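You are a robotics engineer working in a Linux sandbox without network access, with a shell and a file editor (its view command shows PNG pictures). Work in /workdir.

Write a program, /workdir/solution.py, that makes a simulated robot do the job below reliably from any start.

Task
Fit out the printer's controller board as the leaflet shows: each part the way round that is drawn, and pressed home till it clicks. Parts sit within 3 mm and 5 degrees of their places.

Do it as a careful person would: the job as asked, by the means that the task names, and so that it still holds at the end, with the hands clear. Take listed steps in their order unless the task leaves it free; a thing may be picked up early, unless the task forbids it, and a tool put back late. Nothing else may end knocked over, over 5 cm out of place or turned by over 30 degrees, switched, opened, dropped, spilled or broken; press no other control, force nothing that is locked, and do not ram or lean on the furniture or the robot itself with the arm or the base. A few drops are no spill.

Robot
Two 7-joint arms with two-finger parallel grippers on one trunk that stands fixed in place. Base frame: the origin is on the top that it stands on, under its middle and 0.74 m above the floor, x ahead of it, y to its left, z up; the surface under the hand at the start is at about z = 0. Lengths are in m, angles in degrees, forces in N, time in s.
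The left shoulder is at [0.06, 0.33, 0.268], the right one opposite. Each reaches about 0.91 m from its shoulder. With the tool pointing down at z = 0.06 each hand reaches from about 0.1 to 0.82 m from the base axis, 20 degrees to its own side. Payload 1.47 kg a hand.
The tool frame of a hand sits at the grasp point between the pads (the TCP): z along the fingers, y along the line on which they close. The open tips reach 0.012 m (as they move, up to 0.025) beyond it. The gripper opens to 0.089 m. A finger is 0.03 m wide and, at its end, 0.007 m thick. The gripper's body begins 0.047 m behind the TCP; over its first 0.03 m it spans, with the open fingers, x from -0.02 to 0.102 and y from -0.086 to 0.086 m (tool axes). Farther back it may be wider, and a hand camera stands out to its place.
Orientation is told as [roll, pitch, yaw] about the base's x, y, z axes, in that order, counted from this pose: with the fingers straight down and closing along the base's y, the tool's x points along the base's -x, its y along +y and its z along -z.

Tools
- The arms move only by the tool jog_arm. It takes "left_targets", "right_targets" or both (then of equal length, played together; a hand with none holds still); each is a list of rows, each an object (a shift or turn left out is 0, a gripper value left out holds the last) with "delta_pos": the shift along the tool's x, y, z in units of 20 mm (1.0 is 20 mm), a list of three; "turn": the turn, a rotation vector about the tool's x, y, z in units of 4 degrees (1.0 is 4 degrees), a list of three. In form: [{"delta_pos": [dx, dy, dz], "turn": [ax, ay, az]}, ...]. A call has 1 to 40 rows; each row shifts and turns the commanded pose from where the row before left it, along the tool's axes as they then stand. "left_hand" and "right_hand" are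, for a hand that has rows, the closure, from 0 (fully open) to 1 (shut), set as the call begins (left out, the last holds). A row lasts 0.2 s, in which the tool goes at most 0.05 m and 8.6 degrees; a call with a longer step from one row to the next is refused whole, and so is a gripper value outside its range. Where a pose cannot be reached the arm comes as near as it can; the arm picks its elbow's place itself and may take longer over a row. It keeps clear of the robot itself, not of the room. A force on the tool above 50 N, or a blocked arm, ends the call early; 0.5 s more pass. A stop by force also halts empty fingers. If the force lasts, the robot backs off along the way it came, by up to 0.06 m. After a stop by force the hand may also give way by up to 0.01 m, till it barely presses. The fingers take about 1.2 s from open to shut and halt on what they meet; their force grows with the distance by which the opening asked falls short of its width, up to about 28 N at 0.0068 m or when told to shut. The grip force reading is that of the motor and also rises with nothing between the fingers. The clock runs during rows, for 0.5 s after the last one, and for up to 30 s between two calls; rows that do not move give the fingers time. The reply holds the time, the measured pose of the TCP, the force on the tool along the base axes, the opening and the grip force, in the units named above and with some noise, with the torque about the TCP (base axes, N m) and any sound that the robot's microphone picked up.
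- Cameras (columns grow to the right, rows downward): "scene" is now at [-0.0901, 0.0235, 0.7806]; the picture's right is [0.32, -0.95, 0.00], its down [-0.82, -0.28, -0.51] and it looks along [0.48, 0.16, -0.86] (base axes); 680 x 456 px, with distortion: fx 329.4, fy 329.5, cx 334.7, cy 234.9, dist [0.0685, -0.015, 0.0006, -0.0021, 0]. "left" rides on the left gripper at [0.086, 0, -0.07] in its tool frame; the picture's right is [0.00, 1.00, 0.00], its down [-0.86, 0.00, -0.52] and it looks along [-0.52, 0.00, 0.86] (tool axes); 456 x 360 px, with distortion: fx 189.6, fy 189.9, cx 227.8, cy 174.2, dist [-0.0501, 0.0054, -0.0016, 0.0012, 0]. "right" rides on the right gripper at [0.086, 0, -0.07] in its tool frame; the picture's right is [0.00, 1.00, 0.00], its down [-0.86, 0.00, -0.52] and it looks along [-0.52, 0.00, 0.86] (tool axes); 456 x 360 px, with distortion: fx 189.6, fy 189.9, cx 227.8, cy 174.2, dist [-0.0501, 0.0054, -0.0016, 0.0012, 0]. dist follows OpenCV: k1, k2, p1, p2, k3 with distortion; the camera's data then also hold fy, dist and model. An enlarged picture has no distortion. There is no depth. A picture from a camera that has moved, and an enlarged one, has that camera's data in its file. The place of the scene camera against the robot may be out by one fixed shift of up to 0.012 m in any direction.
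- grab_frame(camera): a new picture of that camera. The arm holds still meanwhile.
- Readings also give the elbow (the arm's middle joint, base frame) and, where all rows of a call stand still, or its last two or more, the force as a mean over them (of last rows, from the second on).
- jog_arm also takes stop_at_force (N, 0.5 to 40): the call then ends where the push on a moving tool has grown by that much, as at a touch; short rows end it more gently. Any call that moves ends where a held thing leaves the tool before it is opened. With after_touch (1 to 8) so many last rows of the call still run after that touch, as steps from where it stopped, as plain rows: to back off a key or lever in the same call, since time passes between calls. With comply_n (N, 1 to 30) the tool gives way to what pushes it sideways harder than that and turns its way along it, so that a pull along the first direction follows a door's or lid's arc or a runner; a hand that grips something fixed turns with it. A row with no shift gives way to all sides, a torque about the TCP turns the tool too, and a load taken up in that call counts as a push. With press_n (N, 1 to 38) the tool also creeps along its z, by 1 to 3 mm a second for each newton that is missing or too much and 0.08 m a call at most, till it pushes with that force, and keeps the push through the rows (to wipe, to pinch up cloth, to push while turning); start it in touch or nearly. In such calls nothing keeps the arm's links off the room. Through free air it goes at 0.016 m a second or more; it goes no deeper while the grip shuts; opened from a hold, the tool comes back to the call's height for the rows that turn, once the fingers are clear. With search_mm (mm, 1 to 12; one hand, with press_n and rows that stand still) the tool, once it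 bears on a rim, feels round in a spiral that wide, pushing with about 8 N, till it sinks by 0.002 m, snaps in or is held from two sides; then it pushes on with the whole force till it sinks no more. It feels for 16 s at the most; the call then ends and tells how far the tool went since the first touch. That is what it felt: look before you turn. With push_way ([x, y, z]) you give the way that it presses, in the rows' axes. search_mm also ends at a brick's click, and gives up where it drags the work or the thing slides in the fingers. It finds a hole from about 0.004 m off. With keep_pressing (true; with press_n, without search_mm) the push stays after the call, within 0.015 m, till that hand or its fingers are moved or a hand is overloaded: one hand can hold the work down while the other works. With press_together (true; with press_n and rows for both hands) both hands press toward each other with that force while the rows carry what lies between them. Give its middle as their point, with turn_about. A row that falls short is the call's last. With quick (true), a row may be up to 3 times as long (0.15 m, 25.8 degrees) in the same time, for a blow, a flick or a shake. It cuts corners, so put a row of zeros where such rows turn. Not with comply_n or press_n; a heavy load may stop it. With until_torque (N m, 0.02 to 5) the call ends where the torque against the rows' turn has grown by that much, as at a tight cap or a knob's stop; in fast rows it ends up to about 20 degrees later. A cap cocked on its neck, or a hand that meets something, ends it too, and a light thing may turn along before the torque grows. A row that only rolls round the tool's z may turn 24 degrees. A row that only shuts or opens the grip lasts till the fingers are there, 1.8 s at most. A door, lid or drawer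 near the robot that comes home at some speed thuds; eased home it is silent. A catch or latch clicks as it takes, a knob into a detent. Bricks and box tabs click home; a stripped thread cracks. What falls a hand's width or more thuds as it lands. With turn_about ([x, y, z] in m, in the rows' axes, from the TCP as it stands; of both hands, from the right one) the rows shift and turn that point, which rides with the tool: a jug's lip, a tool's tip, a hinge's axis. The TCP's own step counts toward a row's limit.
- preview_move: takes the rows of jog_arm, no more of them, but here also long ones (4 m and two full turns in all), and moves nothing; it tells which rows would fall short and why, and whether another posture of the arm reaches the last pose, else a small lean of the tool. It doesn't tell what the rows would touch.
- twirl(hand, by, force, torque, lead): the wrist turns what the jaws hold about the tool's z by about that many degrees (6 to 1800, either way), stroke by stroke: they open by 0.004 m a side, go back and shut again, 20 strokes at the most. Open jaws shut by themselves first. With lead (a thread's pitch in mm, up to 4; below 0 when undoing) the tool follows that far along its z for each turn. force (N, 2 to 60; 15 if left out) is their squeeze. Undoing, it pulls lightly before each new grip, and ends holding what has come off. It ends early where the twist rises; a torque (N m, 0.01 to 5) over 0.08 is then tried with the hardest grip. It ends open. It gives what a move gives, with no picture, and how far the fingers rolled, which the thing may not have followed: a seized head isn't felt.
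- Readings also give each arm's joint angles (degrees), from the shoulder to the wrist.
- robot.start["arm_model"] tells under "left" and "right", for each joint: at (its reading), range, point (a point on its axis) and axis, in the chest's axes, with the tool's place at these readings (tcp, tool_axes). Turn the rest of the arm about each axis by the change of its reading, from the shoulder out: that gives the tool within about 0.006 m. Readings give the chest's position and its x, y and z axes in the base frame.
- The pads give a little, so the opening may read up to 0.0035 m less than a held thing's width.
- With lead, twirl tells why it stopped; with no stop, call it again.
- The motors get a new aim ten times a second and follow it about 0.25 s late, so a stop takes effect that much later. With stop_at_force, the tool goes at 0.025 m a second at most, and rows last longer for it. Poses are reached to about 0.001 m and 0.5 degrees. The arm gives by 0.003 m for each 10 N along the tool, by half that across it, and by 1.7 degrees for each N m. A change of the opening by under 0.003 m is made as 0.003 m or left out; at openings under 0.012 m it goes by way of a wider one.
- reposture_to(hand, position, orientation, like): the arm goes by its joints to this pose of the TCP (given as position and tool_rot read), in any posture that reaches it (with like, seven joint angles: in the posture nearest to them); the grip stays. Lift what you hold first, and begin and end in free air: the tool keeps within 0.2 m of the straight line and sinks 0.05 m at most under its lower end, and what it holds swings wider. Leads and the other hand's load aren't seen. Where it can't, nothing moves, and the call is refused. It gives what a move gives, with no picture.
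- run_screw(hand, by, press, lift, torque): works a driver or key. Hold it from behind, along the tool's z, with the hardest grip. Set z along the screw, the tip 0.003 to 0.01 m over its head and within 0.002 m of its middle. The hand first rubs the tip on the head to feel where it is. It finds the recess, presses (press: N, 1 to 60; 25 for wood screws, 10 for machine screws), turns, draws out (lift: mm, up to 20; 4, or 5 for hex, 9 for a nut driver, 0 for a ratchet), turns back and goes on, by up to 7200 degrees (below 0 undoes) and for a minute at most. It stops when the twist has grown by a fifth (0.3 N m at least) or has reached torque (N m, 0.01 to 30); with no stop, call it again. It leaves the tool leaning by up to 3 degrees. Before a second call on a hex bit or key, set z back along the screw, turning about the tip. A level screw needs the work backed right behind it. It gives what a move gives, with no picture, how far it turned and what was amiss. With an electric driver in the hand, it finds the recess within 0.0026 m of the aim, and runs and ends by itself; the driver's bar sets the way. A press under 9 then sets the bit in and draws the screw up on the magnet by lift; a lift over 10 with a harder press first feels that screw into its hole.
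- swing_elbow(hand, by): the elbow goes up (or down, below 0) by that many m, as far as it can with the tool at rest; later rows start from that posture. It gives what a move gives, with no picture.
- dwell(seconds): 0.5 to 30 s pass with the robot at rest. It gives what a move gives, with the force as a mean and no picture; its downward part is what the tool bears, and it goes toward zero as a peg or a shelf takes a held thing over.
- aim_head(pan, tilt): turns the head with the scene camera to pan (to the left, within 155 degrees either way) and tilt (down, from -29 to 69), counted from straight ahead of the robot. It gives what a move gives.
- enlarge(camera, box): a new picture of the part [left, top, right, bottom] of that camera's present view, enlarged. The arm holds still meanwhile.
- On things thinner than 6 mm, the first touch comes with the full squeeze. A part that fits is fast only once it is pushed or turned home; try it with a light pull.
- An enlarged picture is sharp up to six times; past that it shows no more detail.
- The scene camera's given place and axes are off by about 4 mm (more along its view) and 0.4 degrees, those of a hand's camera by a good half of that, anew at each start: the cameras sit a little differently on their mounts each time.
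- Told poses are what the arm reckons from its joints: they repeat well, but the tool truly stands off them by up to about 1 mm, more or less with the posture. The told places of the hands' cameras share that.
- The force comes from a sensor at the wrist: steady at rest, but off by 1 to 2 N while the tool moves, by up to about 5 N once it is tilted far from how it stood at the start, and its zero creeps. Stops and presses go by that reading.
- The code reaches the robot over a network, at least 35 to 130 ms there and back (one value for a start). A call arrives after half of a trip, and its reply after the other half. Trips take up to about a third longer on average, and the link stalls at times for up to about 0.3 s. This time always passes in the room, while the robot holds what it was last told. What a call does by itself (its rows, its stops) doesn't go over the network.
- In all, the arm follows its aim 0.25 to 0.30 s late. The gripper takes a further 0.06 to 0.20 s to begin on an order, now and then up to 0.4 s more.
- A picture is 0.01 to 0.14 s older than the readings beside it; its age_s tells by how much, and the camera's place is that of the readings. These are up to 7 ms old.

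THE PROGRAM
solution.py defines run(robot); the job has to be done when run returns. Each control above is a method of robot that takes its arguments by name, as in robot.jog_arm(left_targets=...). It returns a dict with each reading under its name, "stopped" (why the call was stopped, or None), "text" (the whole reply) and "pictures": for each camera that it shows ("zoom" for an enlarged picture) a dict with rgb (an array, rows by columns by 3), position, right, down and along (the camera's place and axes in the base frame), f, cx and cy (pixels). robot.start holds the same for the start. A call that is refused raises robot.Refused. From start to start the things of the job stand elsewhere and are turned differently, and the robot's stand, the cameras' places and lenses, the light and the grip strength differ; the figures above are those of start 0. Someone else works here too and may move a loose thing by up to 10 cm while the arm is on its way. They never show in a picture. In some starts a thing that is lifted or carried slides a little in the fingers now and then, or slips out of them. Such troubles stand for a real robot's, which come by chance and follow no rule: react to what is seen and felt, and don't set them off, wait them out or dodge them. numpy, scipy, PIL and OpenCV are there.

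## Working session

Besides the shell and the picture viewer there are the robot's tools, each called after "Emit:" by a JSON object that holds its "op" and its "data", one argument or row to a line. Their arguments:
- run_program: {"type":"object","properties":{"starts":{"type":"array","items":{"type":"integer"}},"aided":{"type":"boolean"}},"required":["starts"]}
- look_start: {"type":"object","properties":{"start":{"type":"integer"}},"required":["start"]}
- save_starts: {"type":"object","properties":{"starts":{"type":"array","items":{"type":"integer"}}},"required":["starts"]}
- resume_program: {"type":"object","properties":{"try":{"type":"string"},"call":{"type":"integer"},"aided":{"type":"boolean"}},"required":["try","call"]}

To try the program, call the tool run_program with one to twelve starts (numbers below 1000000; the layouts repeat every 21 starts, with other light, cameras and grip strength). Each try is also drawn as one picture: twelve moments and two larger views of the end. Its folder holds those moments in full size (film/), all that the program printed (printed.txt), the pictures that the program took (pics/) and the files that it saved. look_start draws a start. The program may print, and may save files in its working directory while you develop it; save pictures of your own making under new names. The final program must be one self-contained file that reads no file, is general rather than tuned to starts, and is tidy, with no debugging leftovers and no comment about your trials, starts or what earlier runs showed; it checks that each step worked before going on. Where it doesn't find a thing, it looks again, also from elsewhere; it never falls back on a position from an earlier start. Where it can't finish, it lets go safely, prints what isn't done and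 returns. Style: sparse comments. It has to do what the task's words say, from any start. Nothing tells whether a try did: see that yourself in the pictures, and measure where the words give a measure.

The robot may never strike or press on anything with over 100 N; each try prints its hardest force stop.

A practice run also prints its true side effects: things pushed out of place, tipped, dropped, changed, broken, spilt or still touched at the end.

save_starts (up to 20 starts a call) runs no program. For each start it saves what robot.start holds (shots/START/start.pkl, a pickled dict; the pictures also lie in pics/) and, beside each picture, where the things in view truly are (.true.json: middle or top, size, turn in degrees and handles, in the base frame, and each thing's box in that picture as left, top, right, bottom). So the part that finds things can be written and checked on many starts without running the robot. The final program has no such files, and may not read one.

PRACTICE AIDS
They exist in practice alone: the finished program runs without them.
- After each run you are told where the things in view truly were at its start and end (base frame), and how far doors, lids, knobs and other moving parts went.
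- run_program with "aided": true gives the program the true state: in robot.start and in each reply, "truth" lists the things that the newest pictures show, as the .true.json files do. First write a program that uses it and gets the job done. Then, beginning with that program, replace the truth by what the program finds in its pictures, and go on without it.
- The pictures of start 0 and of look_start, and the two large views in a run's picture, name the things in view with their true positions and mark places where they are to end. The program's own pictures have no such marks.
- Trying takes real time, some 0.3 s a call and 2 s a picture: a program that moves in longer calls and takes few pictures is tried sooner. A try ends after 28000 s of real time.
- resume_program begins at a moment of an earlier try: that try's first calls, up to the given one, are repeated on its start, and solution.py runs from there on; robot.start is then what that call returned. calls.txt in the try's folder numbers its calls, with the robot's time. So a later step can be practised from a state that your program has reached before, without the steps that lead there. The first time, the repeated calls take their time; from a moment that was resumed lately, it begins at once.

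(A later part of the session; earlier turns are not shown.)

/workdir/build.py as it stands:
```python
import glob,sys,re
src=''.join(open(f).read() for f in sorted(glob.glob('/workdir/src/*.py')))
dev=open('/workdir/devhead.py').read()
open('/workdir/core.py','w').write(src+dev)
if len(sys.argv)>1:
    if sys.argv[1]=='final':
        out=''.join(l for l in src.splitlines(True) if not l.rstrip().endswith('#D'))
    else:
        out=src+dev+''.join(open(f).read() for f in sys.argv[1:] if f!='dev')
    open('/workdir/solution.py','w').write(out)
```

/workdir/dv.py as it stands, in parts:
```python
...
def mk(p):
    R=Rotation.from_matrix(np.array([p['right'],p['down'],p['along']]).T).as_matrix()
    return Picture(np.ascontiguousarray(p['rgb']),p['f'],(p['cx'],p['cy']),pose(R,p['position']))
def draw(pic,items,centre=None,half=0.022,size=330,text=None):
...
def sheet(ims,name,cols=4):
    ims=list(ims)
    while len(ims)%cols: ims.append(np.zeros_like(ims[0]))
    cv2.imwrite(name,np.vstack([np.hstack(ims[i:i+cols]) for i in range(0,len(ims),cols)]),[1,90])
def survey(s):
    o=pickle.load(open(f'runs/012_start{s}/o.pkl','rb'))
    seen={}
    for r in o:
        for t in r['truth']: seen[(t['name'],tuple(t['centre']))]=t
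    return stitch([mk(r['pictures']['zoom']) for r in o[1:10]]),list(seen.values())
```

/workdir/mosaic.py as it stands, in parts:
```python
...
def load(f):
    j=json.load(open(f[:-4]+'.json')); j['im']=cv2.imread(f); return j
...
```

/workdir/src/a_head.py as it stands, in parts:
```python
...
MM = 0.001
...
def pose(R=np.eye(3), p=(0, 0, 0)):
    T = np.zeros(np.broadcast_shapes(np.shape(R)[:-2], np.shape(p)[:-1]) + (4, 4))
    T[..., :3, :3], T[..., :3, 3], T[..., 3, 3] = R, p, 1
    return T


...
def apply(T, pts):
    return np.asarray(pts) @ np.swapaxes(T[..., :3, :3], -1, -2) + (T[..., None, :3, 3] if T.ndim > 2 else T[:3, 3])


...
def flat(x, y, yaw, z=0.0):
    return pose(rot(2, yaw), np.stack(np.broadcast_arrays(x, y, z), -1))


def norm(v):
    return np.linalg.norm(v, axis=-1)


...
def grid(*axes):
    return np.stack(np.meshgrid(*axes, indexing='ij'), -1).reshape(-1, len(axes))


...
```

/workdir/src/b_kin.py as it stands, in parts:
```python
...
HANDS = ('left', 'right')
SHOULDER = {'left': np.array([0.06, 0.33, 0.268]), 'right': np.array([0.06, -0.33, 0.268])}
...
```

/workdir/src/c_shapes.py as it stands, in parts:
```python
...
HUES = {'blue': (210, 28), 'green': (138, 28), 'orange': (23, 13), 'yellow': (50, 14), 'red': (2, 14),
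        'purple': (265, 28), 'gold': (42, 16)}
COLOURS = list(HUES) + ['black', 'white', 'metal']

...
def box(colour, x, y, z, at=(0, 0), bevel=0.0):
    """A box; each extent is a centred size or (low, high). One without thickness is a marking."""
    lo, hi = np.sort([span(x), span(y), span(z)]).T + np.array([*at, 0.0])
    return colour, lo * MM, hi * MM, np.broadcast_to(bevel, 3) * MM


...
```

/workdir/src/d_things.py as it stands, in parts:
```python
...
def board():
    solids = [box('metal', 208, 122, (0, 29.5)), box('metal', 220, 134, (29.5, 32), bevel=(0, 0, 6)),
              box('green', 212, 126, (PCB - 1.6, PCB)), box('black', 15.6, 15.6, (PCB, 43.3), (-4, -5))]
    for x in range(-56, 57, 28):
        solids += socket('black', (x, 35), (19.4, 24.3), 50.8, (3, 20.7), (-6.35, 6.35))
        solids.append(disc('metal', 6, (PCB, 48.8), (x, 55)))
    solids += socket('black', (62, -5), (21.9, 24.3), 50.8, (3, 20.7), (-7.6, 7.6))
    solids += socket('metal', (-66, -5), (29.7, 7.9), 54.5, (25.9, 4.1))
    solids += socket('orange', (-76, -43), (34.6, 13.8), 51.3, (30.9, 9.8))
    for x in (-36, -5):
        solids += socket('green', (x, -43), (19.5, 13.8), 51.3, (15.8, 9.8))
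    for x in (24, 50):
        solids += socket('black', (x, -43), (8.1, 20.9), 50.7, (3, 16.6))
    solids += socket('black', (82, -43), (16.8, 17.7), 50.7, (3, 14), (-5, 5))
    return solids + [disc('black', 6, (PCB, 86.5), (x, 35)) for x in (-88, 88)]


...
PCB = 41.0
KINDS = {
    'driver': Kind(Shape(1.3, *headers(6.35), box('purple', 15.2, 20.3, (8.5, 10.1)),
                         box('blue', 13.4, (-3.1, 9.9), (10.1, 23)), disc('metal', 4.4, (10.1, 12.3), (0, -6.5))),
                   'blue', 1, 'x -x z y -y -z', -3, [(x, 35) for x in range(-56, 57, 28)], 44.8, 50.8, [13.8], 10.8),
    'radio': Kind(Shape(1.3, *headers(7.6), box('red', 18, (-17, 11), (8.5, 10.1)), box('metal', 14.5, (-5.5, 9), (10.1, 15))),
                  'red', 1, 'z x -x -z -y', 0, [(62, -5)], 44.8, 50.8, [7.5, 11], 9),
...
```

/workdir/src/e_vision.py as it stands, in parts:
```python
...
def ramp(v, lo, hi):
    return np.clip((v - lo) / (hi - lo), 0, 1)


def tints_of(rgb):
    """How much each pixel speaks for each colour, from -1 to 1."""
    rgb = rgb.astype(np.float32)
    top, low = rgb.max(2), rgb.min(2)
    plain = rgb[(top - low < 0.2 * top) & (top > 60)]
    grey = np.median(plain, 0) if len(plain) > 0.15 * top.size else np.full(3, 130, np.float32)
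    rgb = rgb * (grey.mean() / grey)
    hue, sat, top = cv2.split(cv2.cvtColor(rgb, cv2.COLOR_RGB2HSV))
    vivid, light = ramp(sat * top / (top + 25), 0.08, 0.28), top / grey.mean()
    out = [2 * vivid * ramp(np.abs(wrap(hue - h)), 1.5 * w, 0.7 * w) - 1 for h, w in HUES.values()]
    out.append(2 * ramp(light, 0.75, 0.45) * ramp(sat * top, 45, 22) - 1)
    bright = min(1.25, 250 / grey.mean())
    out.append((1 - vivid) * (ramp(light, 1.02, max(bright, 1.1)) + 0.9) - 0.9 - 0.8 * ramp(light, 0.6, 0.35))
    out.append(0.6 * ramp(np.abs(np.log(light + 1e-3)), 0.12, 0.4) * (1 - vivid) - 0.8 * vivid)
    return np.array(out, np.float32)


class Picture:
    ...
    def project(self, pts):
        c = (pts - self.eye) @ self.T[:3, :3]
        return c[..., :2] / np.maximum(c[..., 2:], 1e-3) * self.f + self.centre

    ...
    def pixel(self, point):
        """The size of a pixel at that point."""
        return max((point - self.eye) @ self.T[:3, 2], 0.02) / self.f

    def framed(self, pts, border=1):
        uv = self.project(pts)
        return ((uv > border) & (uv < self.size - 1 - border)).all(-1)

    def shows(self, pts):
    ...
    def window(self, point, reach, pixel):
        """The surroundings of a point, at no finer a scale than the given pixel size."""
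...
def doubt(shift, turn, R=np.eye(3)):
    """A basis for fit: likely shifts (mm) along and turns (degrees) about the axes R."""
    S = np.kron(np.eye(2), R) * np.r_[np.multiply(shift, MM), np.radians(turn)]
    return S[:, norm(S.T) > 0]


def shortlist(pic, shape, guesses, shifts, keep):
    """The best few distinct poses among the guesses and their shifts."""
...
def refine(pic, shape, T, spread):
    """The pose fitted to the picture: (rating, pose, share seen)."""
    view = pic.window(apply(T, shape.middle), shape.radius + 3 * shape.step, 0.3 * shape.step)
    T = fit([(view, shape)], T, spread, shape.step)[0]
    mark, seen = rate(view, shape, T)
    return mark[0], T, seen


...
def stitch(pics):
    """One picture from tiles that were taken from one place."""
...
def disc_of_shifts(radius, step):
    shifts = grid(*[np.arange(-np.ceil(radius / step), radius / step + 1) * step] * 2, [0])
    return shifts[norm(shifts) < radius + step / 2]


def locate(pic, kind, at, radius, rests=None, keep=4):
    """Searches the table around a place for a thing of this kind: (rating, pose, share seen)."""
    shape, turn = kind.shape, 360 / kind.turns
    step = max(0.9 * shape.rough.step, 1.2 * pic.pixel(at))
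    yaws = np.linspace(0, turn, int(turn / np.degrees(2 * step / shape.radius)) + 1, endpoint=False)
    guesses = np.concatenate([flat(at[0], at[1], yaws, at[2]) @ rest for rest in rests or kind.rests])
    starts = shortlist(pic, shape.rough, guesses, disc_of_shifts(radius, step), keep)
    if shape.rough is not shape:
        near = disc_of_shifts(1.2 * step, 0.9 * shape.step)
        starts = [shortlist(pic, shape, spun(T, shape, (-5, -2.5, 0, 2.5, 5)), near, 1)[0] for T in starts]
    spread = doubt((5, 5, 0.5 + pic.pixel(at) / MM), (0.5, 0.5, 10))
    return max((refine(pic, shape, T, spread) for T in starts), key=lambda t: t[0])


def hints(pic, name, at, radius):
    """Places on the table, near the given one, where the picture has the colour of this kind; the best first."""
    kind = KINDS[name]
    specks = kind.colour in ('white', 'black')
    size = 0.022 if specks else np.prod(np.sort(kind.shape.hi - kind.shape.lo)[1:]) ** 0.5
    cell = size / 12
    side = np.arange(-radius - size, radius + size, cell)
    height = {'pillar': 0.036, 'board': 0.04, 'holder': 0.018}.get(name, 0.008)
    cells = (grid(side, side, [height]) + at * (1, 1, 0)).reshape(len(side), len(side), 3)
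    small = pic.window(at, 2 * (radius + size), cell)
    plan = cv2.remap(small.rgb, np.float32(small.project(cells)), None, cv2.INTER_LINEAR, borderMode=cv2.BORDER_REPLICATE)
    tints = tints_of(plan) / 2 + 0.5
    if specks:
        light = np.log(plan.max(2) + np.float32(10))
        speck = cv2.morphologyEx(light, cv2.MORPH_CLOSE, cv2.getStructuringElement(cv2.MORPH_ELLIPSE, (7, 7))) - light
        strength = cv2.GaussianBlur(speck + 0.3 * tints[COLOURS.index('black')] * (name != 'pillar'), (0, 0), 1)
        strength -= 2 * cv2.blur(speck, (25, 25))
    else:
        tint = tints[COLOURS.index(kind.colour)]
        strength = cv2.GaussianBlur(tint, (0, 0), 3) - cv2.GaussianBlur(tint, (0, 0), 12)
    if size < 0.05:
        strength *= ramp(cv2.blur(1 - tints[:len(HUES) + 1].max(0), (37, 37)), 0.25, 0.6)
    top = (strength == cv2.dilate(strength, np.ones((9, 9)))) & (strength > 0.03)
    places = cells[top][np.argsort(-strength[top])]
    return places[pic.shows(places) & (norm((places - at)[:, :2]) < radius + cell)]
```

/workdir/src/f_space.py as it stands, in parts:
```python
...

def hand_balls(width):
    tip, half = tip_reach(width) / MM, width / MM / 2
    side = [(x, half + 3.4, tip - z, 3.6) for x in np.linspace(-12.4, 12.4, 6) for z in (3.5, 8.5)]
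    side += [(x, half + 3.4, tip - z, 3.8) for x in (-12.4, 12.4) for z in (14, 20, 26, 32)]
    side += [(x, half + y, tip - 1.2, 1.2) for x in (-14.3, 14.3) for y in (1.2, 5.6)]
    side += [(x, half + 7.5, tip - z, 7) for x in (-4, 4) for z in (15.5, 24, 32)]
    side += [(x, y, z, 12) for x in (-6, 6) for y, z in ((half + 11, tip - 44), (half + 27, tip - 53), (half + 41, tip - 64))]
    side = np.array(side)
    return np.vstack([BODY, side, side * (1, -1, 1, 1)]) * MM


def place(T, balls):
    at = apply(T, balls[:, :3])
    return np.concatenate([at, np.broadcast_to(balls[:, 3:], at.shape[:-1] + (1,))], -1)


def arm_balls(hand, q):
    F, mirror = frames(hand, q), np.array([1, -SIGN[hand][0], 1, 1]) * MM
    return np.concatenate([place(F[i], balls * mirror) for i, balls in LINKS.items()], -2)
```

View /workdir/tmp/a.jpg

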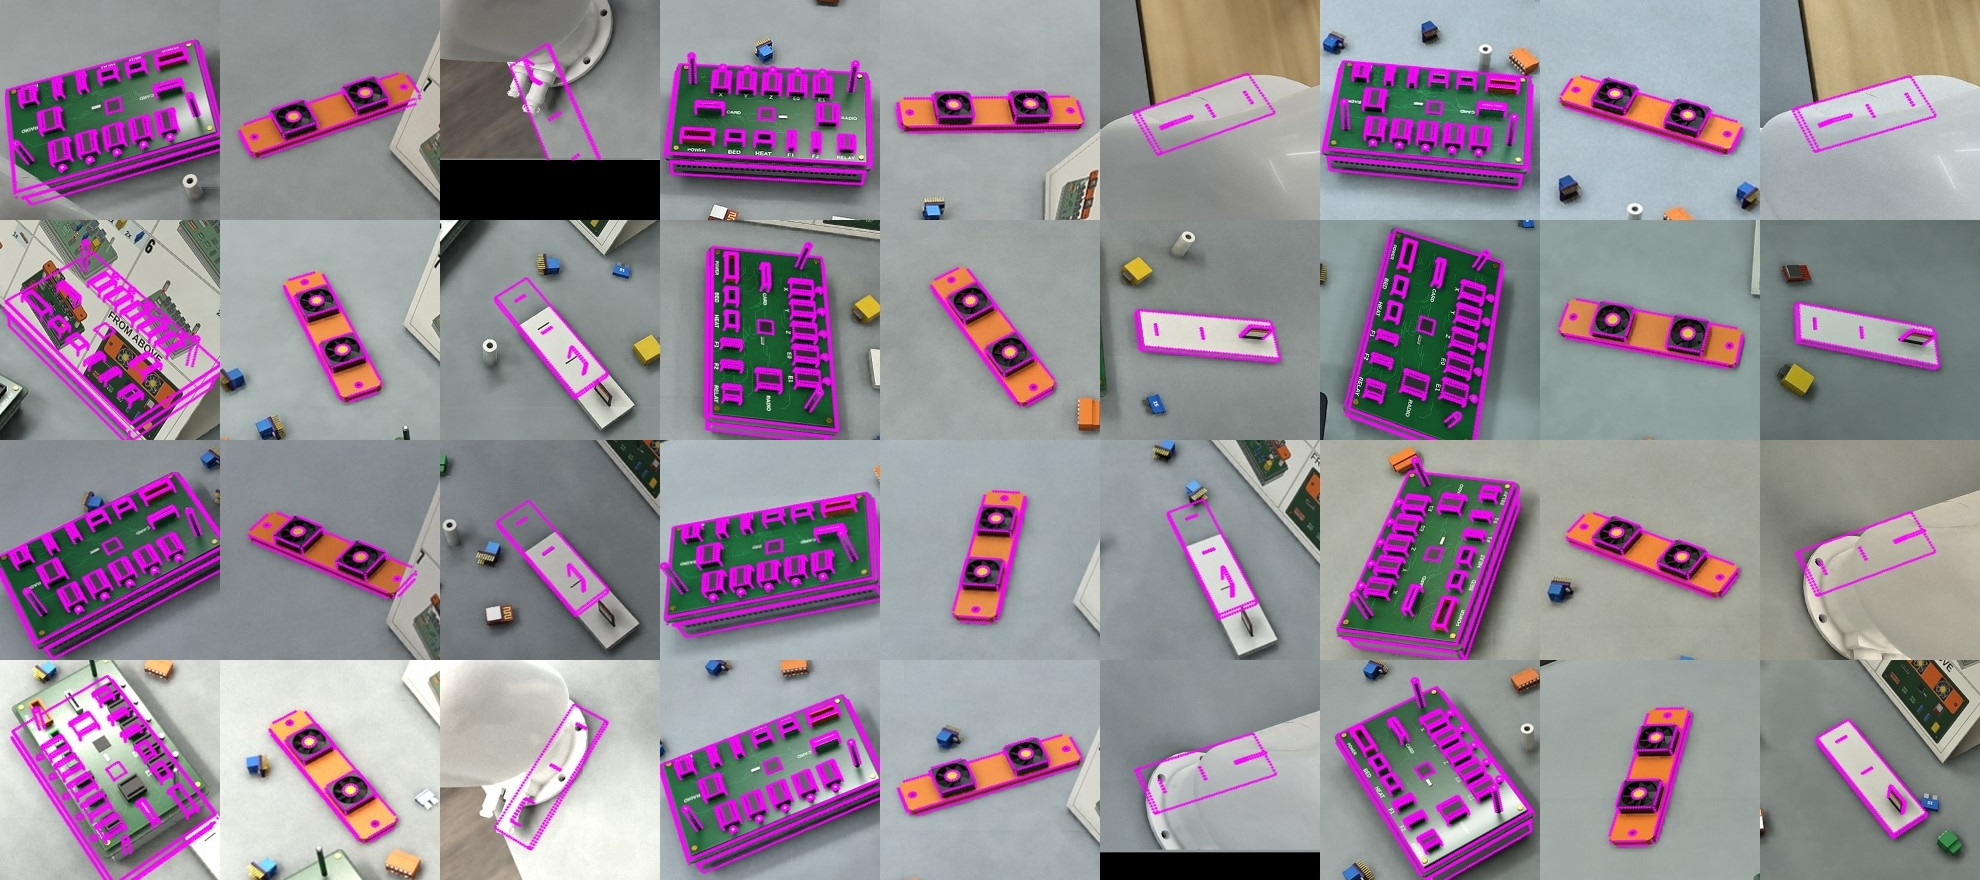

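```bash
cd /workdir && python - <<'E'
s=open('src/c_shapes.py').read()
s=s.replace("COLOURS = list(HUES) + ['black', 'white', 'metal']","COLOURS = list(HUES) + ['black', 'white', 'metal', 'lacquer']")
open('src/c_shapes.py','w').write(s)
s=open('src/e_vision.py').read()
s=s.replace("""    return np.array(out, np.float32)
""","""    out.append(0.6 * (out[1] + 1) - 0.2 - 0.4 * (np.max([out[0], *out[2:len(HUES)]], 0) + 1))
    return np.array(out, np.float32)
""")
a=s.index('def hints(')
s=s[:a]+'''def sweep(pic, kind, at, radius):
    """Searches a wide stretch of the table for one of the large things: (rating, pose, share seen)."""
    tiles = disc_of_shifts(radius, 0.2) + at if radius > 0.15 else [at]
    found = [shortlist(pic, kind.shape.rough, turned(kind, p, kind.rests[:1], kind.shape.rough.step),
                       disc_of_shifts(0.145, 0.9 * kind.shape.rough.step), 1)[0] for p in tiles if pic.framed(p, -100)]
    found.sort(key=lambda T: -refine(pic, kind.shape.rough, T, doubt((5, 5, 2), (0, 0, 10)))[0])
    return max((locate(pic, kind, apply(T, kind.shape.middle) * (1, 1, 0), 0.06, kind.rests[:1], 2) for T in found[:3]),
               key=lambda t: t[0], default=(0, None, 0))


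def hints(pic, kind, at, radius):
    """Places on the table, near the given one, where the picture has the colour of this part; the best first."""
    size = np.prod(np.sort(kind.shape.hi - kind.shape.lo)[1:]) ** 0.5
    cell = size / 12
    side = np.arange(-radius - size, radius + size, cell)
    cells = (grid(side, side, [0.036 if kind.colour == 'white' else 0.008]) + at).reshape(len(side), len(side), 3)
    small = pic.window(at, 2 * (radius + size), cell)
    plan = cv2.remap(small.rgb, np.float32(small.project(cells)), None, cv2.INTER_LINEAR, borderMode=cv2.BORDER_REPLICATE)
    tints = tints_of(plan) / 2 + 0.5
    if kind.colour == 'white':
        light = np.log(plan.max(2) + np.float32(10))
        speck = cv2.morphologyEx(light, cv2.MORPH_CLOSE, cv2.getStructuringElement(cv2.MORPH_ELLIPSE, (7, 7))) - light
        strength = cv2.GaussianBlur(speck, (0, 0), 1) - 2 * cv2.blur(speck, (25, 25))
    else:
        tint = tints[COLOURS.index(kind.colour)]
        strength = cv2.GaussianBlur(tint, (0, 0), 3) - cv2.GaussianBlur(tint, (0, 0), 12)
    strength *= ramp(cv2.blur(1 - tints[:len(HUES) + 1].max(0), (37, 37)), 0.25, 0.6)
    top = (strength == cv2.dilate(strength, np.ones((9, 9)))) & (strength > 0.03)
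    places = cells[top][np.argsort(-strength[top])]
    places = places[pic.shows(places) & (norm((places - at)[:, :2]) < radius + cell)]
    return places * (1, 1, 0) + at[2] * Z
'''
s=s.replace('''def locate(pic, kind, at, radius, rests=None, keep=4):
    """Searches the table around a place for a thing of this kind: (rating, pose, share seen)."""
    shape, turn = kind.shape, 360 / kind.turns
    step = max(0.9 * shape.rough.step, 1.2 * pic.pixel(at))
    yaws = np.linspace(0, turn, int(turn / np.degrees(2 * step / shape.radius)) + 1, endpoint=False)
    guesses = np.concatenate([flat(at[0], at[1], yaws, at[2]) @ rest for rest in rests or kind.rests])
    starts = shortlist(pic, shape.rough, guesses, disc_of_shifts(radius, step), keep)
''','''def turned(kind, at, rests, step):
    """All the ways in which a thing may lie at a place, told apart to about that step."""
    turn = 360 / kind.turns
    yaws = np.linspace(0, turn, int(turn / np.degrees(1.8 * step / kind.shape.radius)) + 1, endpoint=False)
    return np.concatenate([flat(at[0], at[1], yaws, at[2]) @ rest for rest in rests])


def locate(pic, kind, at, radius, rests, keep=4):
    """Searches the table around a place for a thing of this kind: (rating, pose, share seen)."""
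    shape = kind.shape
    step = max(0.9 * shape.rough.step, 1.2 * pic.pixel(at))
    starts = shortlist(pic, shape.rough, turned(kind, at, rests, step), disc_of_shifts(radius, step), keep)
''')
s=s.replace("    turn = 360 / kind.turns\n","    turn = 360 / kind.turns if all(rest[2, 2] > 0.9 for rest in rests) else 360\n")
open('src/e_vision.py','w').write(s)
s=open('src/d_things.py').read()
s=s.replace("box('green', 212, 126, (PCB - 1.6, PCB))","box('lacquer', 212, 126, (PCB - 1.6, PCB))")
open('src/d_things.py','w').write(s)
s=open('src/f_space.py').read()
s=s.replace('''

def hand_balls''','''COLUMN = [(0, 0, z, r) for z, r in ((-255, 66), (-215, 60), (-170, 58), (-120, 58), (-65, 60))]
MAST = [(0, 0, 15, 62), *[(x, 0, 85, 45) for x in (-90, -30, 0, 50)], *[(-100, 0, z, 45) for z in range(150, 800, 60)]]


def hand_balls''')
s+='''

def column_balls(hand):
    return place(pose(p=SHOULDER[hand]), np.array(COLUMN) * MM)
'''
open('src/f_space.py','w').write(s)
s=open('dv.py').read()
s=s.replace("    return stitch([mk(r['pictures']['zoom']) for r in o[1:10]]),list(seen.values())","""    pic=stitch([mk(r['pictures']['zoom']) for r in o[1:10]])
    pic.balls=np.vstack([np.array(MAST[:5])*MM]+[b for h in HANDS for b in (column_balls(h),arm_balls(h,o[0][h+'_joint angles']))])
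    return pic,list(seen.values())""")
open('dv.py','w').write(s)
E
cat > t9.py <<'E'
from dv import *
import sys
C=np.array([0.4,0.05,0]); ims=[]; big={}
for s in map(int,sys.argv[1:]):
    pic,tr=survey(s); t=time.time(); out=[]; items=[]
    for name in ('leaflet','board','bridge','holder'):
        K=KINDS[name]
        m,T,seen=sweep(pic,K,C,0.6); items.append((K.shape,T)); big[s,name]=T
        out.append(f'{name} {m:.2f} sn {seen:.2f} {T[:2,3].round(2)} {time.time()-t:.0f}s'); t=time.time()
        pic.blockers.append((K.shape,T))
    print(s,*out,sep=' | ',flush=True); pic.blockers=[]
    ims+=[draw(pic,[it],half=0.12,size=200) for it in (items[1],items[3])]
sheet(ims,f'tmp/a{sys.argv[1]}.jpg',6); pickle.dump(big,open(f'tmp/big{sys.argv[1]}.pkl','wb'))
E
python build.py; export OMP_NUM_THREADS=1 OPENBLAS_NUM_THREADS=1; (python t9.py 0 1 2 4 6 9 > tmp/o1 2>&1 & python t9.py 11 12 13 14 18 19 > tmp/o2 2>&1; wait); cat tmp/o1 tmp/o2; python -c "
import cv2,numpy as np
cv2.imwrite('tmp/a.jpg',np.vstack([cv2.imread('tmp/a0.jpg'),cv2.imread('tmp/a11.jpg')]))"
```

```text
Traceback (most recent call last):
  File "/workdir/t9.py", line 5, in <module>
    pic,tr=survey(s); t=time.time(); out=[]; items=[]
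           ~~~~~~^^^
  File "/workdir/dv.py", line 26, in survey
    pic.balls=np.vstack([np.array(MAST[:5])*MM]+[b for h in HANDS for b in (column_balls(h),arm_balls(h,o[0][h+'_joint angles']))])
                                                                                                        ~~~~^^^^^^^^^^^^^^^^^^^
KeyError: 'left_joint angles'
Traceback (most recent call last):
  File "/workdir/t9.py", line 5, in <module>
    pic,tr=survey(s); t=time.time(); out=[]; items=[]
           ~~~~~~^^^
  File "/workdir/dv.py", line 26, in survey
    pic.balls=np.vstack([np.array(MAST[:5])*MM]+[b for h in HANDS for b in (column_balls(h),arm_balls(h,o[0][h+'_joint angles']))])
                                                                                                        ~~~~^^^^^^^^^^^^^^^^^^^
KeyError: 'left_joint angles'
```

View /workdir/tmp/a.jpg

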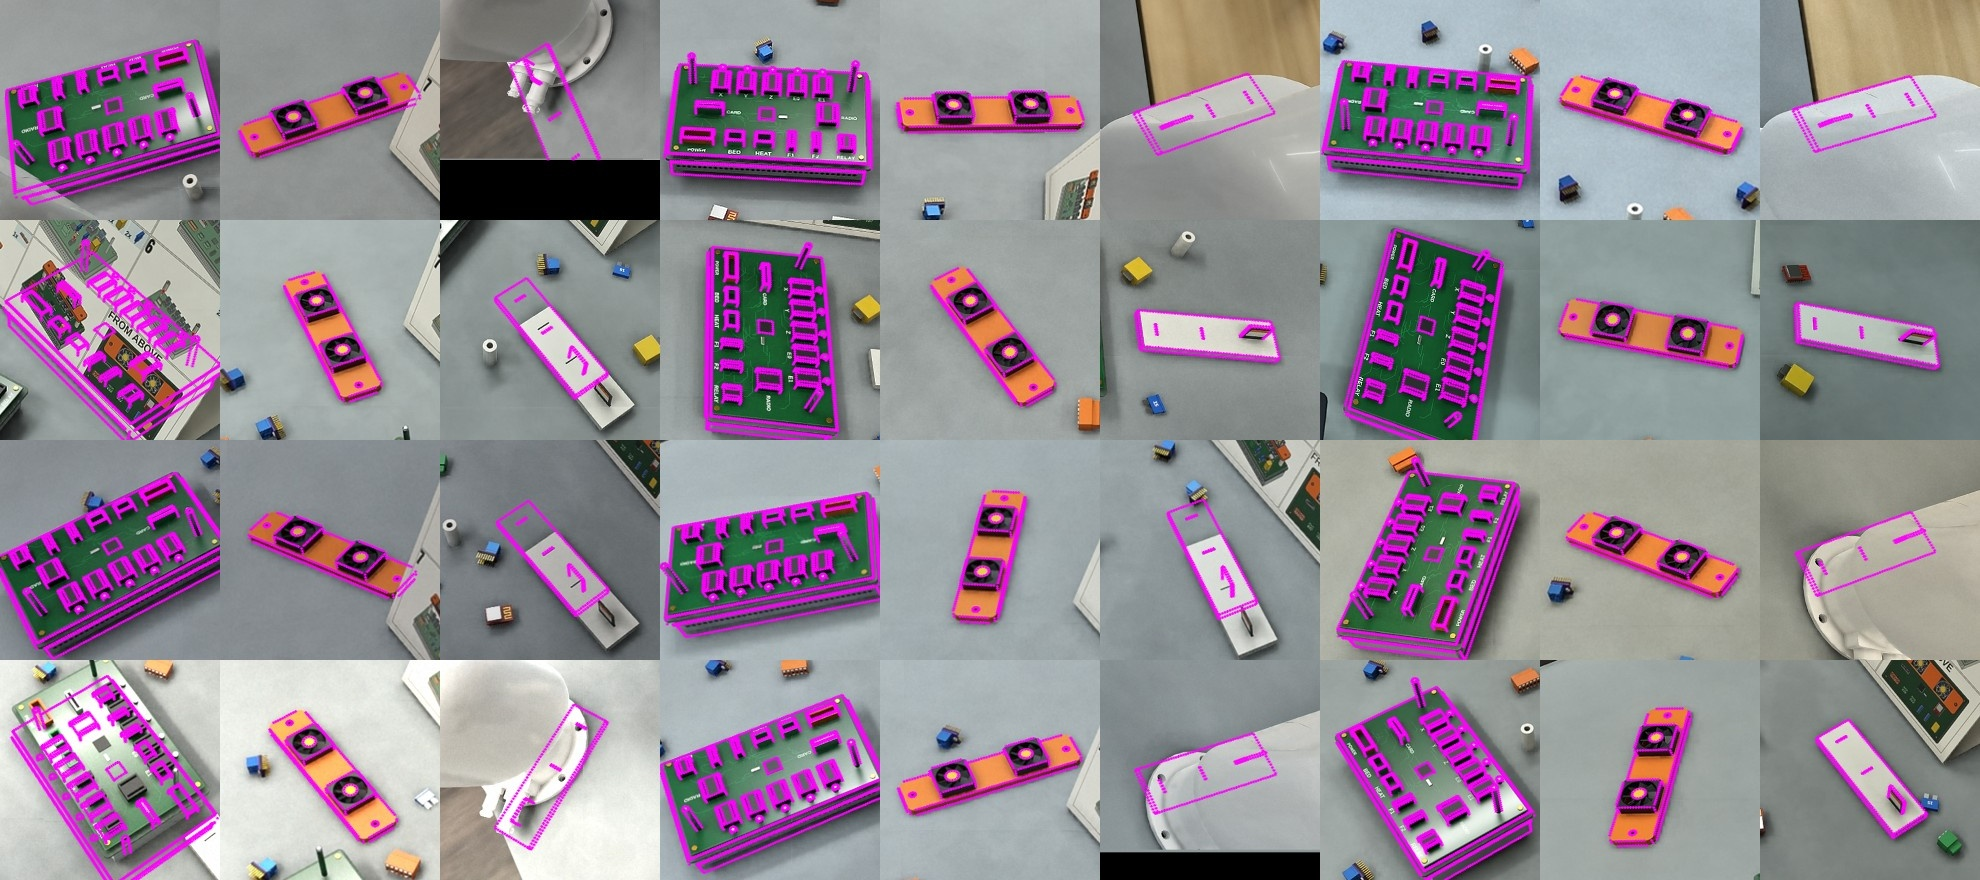

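```bash
cd /workdir && python - <<'E'
import pickle
o=pickle.load(open('runs/013_start6/o.pkl','rb'))
print(o['h'][0]['state'].keys()); print({k:(v if not hasattr(v,'shape') else v.shape) for k,v in o['fleft'][0].items() if k!='truth'})
s=pickle.load(open('shots/3/start.pkl','rb')); print(s['pictures']['scene'].keys())
E
cat runs/013_start6/printed.txt | tail -32 | cut -c1-420; sed -n 1,8p runs/013_start6/calls.txt | cut -c1-200; cat t5.py | head -40
```

```text
dict_keys(['stopped', 'text', 't', 'left_position', 'left_tool_rot', 'left_contact_force', 'left_torque', 'left_width', 'left_grip_force', 'left_joint angles', 'left_elbow', 'right_position', 'right_tool_rot', 'right_contact_force', 'right_torque', 'right_width', 'right_grip_force', 'right_joint angles', 'right_elbow', 'chest position', 'chest axes', 'head pan, tilt', 'arm_model', "left joints allow a turn about the tool's z of", "right joints allow a turn about the tool's z of", 'left_mean force', 'right_mean force'])
{'position': (3,), 'right': (3,), 'down': (3,), 'along': (3,), 'f': 415.2, 'cx': 230.6, 'cy': 62.6, 'age_s': 0.046, 'rgb': (360, 456, 3), 'tool': (4, 4), 'width': 0.0887, 'q': (7,)}
dict_keys(['position', 'right', 'down', 'along', 'f', 'cx', 'cy', 'fy', 'dist', 'model', 'age_s', 'rgb'])
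 [-0.71  0.   -0.71]
 [ 0.71 -0.   -0.71]] [[-1.    0.    0.  ]
 [ 0.    0.71  0.71]
 [ 0.    0.71 -0.71]]
0.02 [ -0.1  -0.2 -19. ] None [0.4, 0.0, 0.4] [-0.1, -0.4, -0.1]
0.01 [-0.2  0.2 -8.8] None [0.5, 0.0, 0.4] [-0.2, -0.5, 0.0]
0.005 [ 0.2  0.1 -3.5] None [0.7, -0.1, 0.2] [-0.1, -0.6, 0.1]
0.003 [-0.3 -0.2 -0.4] None [0.5, 0.1, 0.4] [0.1, -0.5, 0.0]
t: 104.0
left_position: [0.3, 0.1083, 0.2029]
left_tool_rot: [0.0, 45.0, 89.9]
left_contact_force: [0.1, -0.5, 0.0]
left_torque: [0.08, 0.03, -0.01]
left_width: 0.0184
left_grip_force: 0.0
left_joint angles: [23.4, -39.5, -2.9, 165.2, 55.2, 51.0, -104.5]
left_elbow: [-0.0731, 0.3901, 0.5269]
right_position: [0.3004, 0.0618, 0.2181]
right_tool_rot: [44.8, 0.2, 0.1]
right_contact_force: [0.5, 0.1, 0.4]
right_torque: [-0.05, 0.06, 0.04]
right_width: 0.0176
right_grip_force: 0.1
right_joint angles: [92.6, -21.7, -37.1, 150.0, 51.0, 16.0, -172.5]
right_elbow: [0.0949, -0.3978, 0.5561]
right joints allow a turn about the tool's z of: [360.0, -90.0]
chest position: [-0.0, 0.0001, 0.2681]
chest axes: [[1.0, 0.0, 0.0], [0.0, 1.0, 0.0], [0.0, 0.0, 1.0]]
head pan, tilt: [-0.1, 60.1]
0.002 [ 0.4 -0.   0.9] None [0.4, -0.1, 0.3] [0.0, -0.6, -0.2]
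0.002 [-0.4 -0.7  3.3] None [0.6, -0.1, 0.9] [-0.3, -0.2, -0.5]
0.002 [-0.3 -0.3  4.4] None [0.4, -3.0, 1.9] [0.3, 2.4, -1.4]
1 1.4 s jog_arm
2 3.5 s reposture_to
3 5.9 s reposture_to
4 7.0 s aim_head
5 10.1 s reposture_to
6 11.9 s jog_arm
7 12.0 s enlarge
8 14.4 s jog_arm
from ba2 import *
o=pickle.load(open('runs/013_start6/o.pkl','rb'))
cal={'left':dict(x=.35,y=1.18,z=2.67,rx=.14,ry=.15,rz=-.04),'right':dict(x=-.17,y=2.2,z=.98,rx=.32,ry=-.06,rz=.08)}
def bridge(P):
    s=[box('orange',P['l'],P['w'],(0,P['t']),bevel=(0,0,P['r']))]
    for k in (-1,1):
        s+=[box('black',P['fw'],P['fw'],(P['t'],P['fz']),(k*P['fx'],0),bevel=(0,0,P['fr'])),disc('yellow',P['hub'],(P['hz'],P['hz']),(k*P['fx'],0)),disc('black',P['hole'],(P['t']+.02,)*2,(k*P['hx'],0))]
    return Shape(2,*s)
def holder(P):
    return Shape(2,box('white',P['l'],P['w'],(0,P['t'])),*[box('black',P['sw'],P['sl'],(P['t']+.02,)*2,(P[k],0)) for k in ('s1','s2')],box('black',P['cl'],P['cw'],(P['t']+.02,)*2,(P['cx'],0)))
ims=[]
for name,h,make,P,T0 in (('bridge','left',bridge,dict(l=200,w=44,t=7,r=7,fw=40,fz=17,fx=42,fr=4,hub=14,hz=17.1,hole=6.6,hx=88),flat(0.445,0.205,44)),('holder','right',holder,dict(l=150,w=44,t=10,sw=1.4,sl=15,s1=-58,s2=-10,cl=25,cw=3,cx=48),flat(0.349,-0.336,-86))):
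    V=[[mk(p) for p in v] for v in o[name]]; V=[[moved(p,tw(cal[h],'',p.T)) for p in v] for v in V]
    sh=make(P); Ts=[]
    for v in V:
        m,T,_=search(v[0],sh,np.array([T0@flat(0,0,a) for a in range(-6,7,2)]),grid(np.arange(-14,15,1.5),np.arange(-14,15,1.5),[0])*MM,doubt((3,3,.5),(.1,.1,3)),1); Ts.append(T); print(m,T[:3,3].round(4),heading(T))
    for i in range(3): P.update({f'v{i}{a}':0 for a in ('x','y','z','rz')})
    def scene(P):
        sh=make(P); return [(p,sh,tw(P,f'v{i}',Ts[i])) for i in range(3) for p in V[i]]
    sig=lambda k:(0.4 if k[-1]=='z' else 2) if k[0]=='v' else 0 if k=='hx' else 4
    P=adjust2(scene,P,sig,iters=6,slack=4,show=lambda k:k[0]!='v'); P=adjust2(scene,P,sig,iters=5,slack=1.2,show=lambda k:k[0]!='v')
    S=scene(P); ims+=[overlay(S[i][0],[S[i][1:]]) for i in (0,5,3,11)]
sheet(ims,'tmp/a.jpg',4)
```

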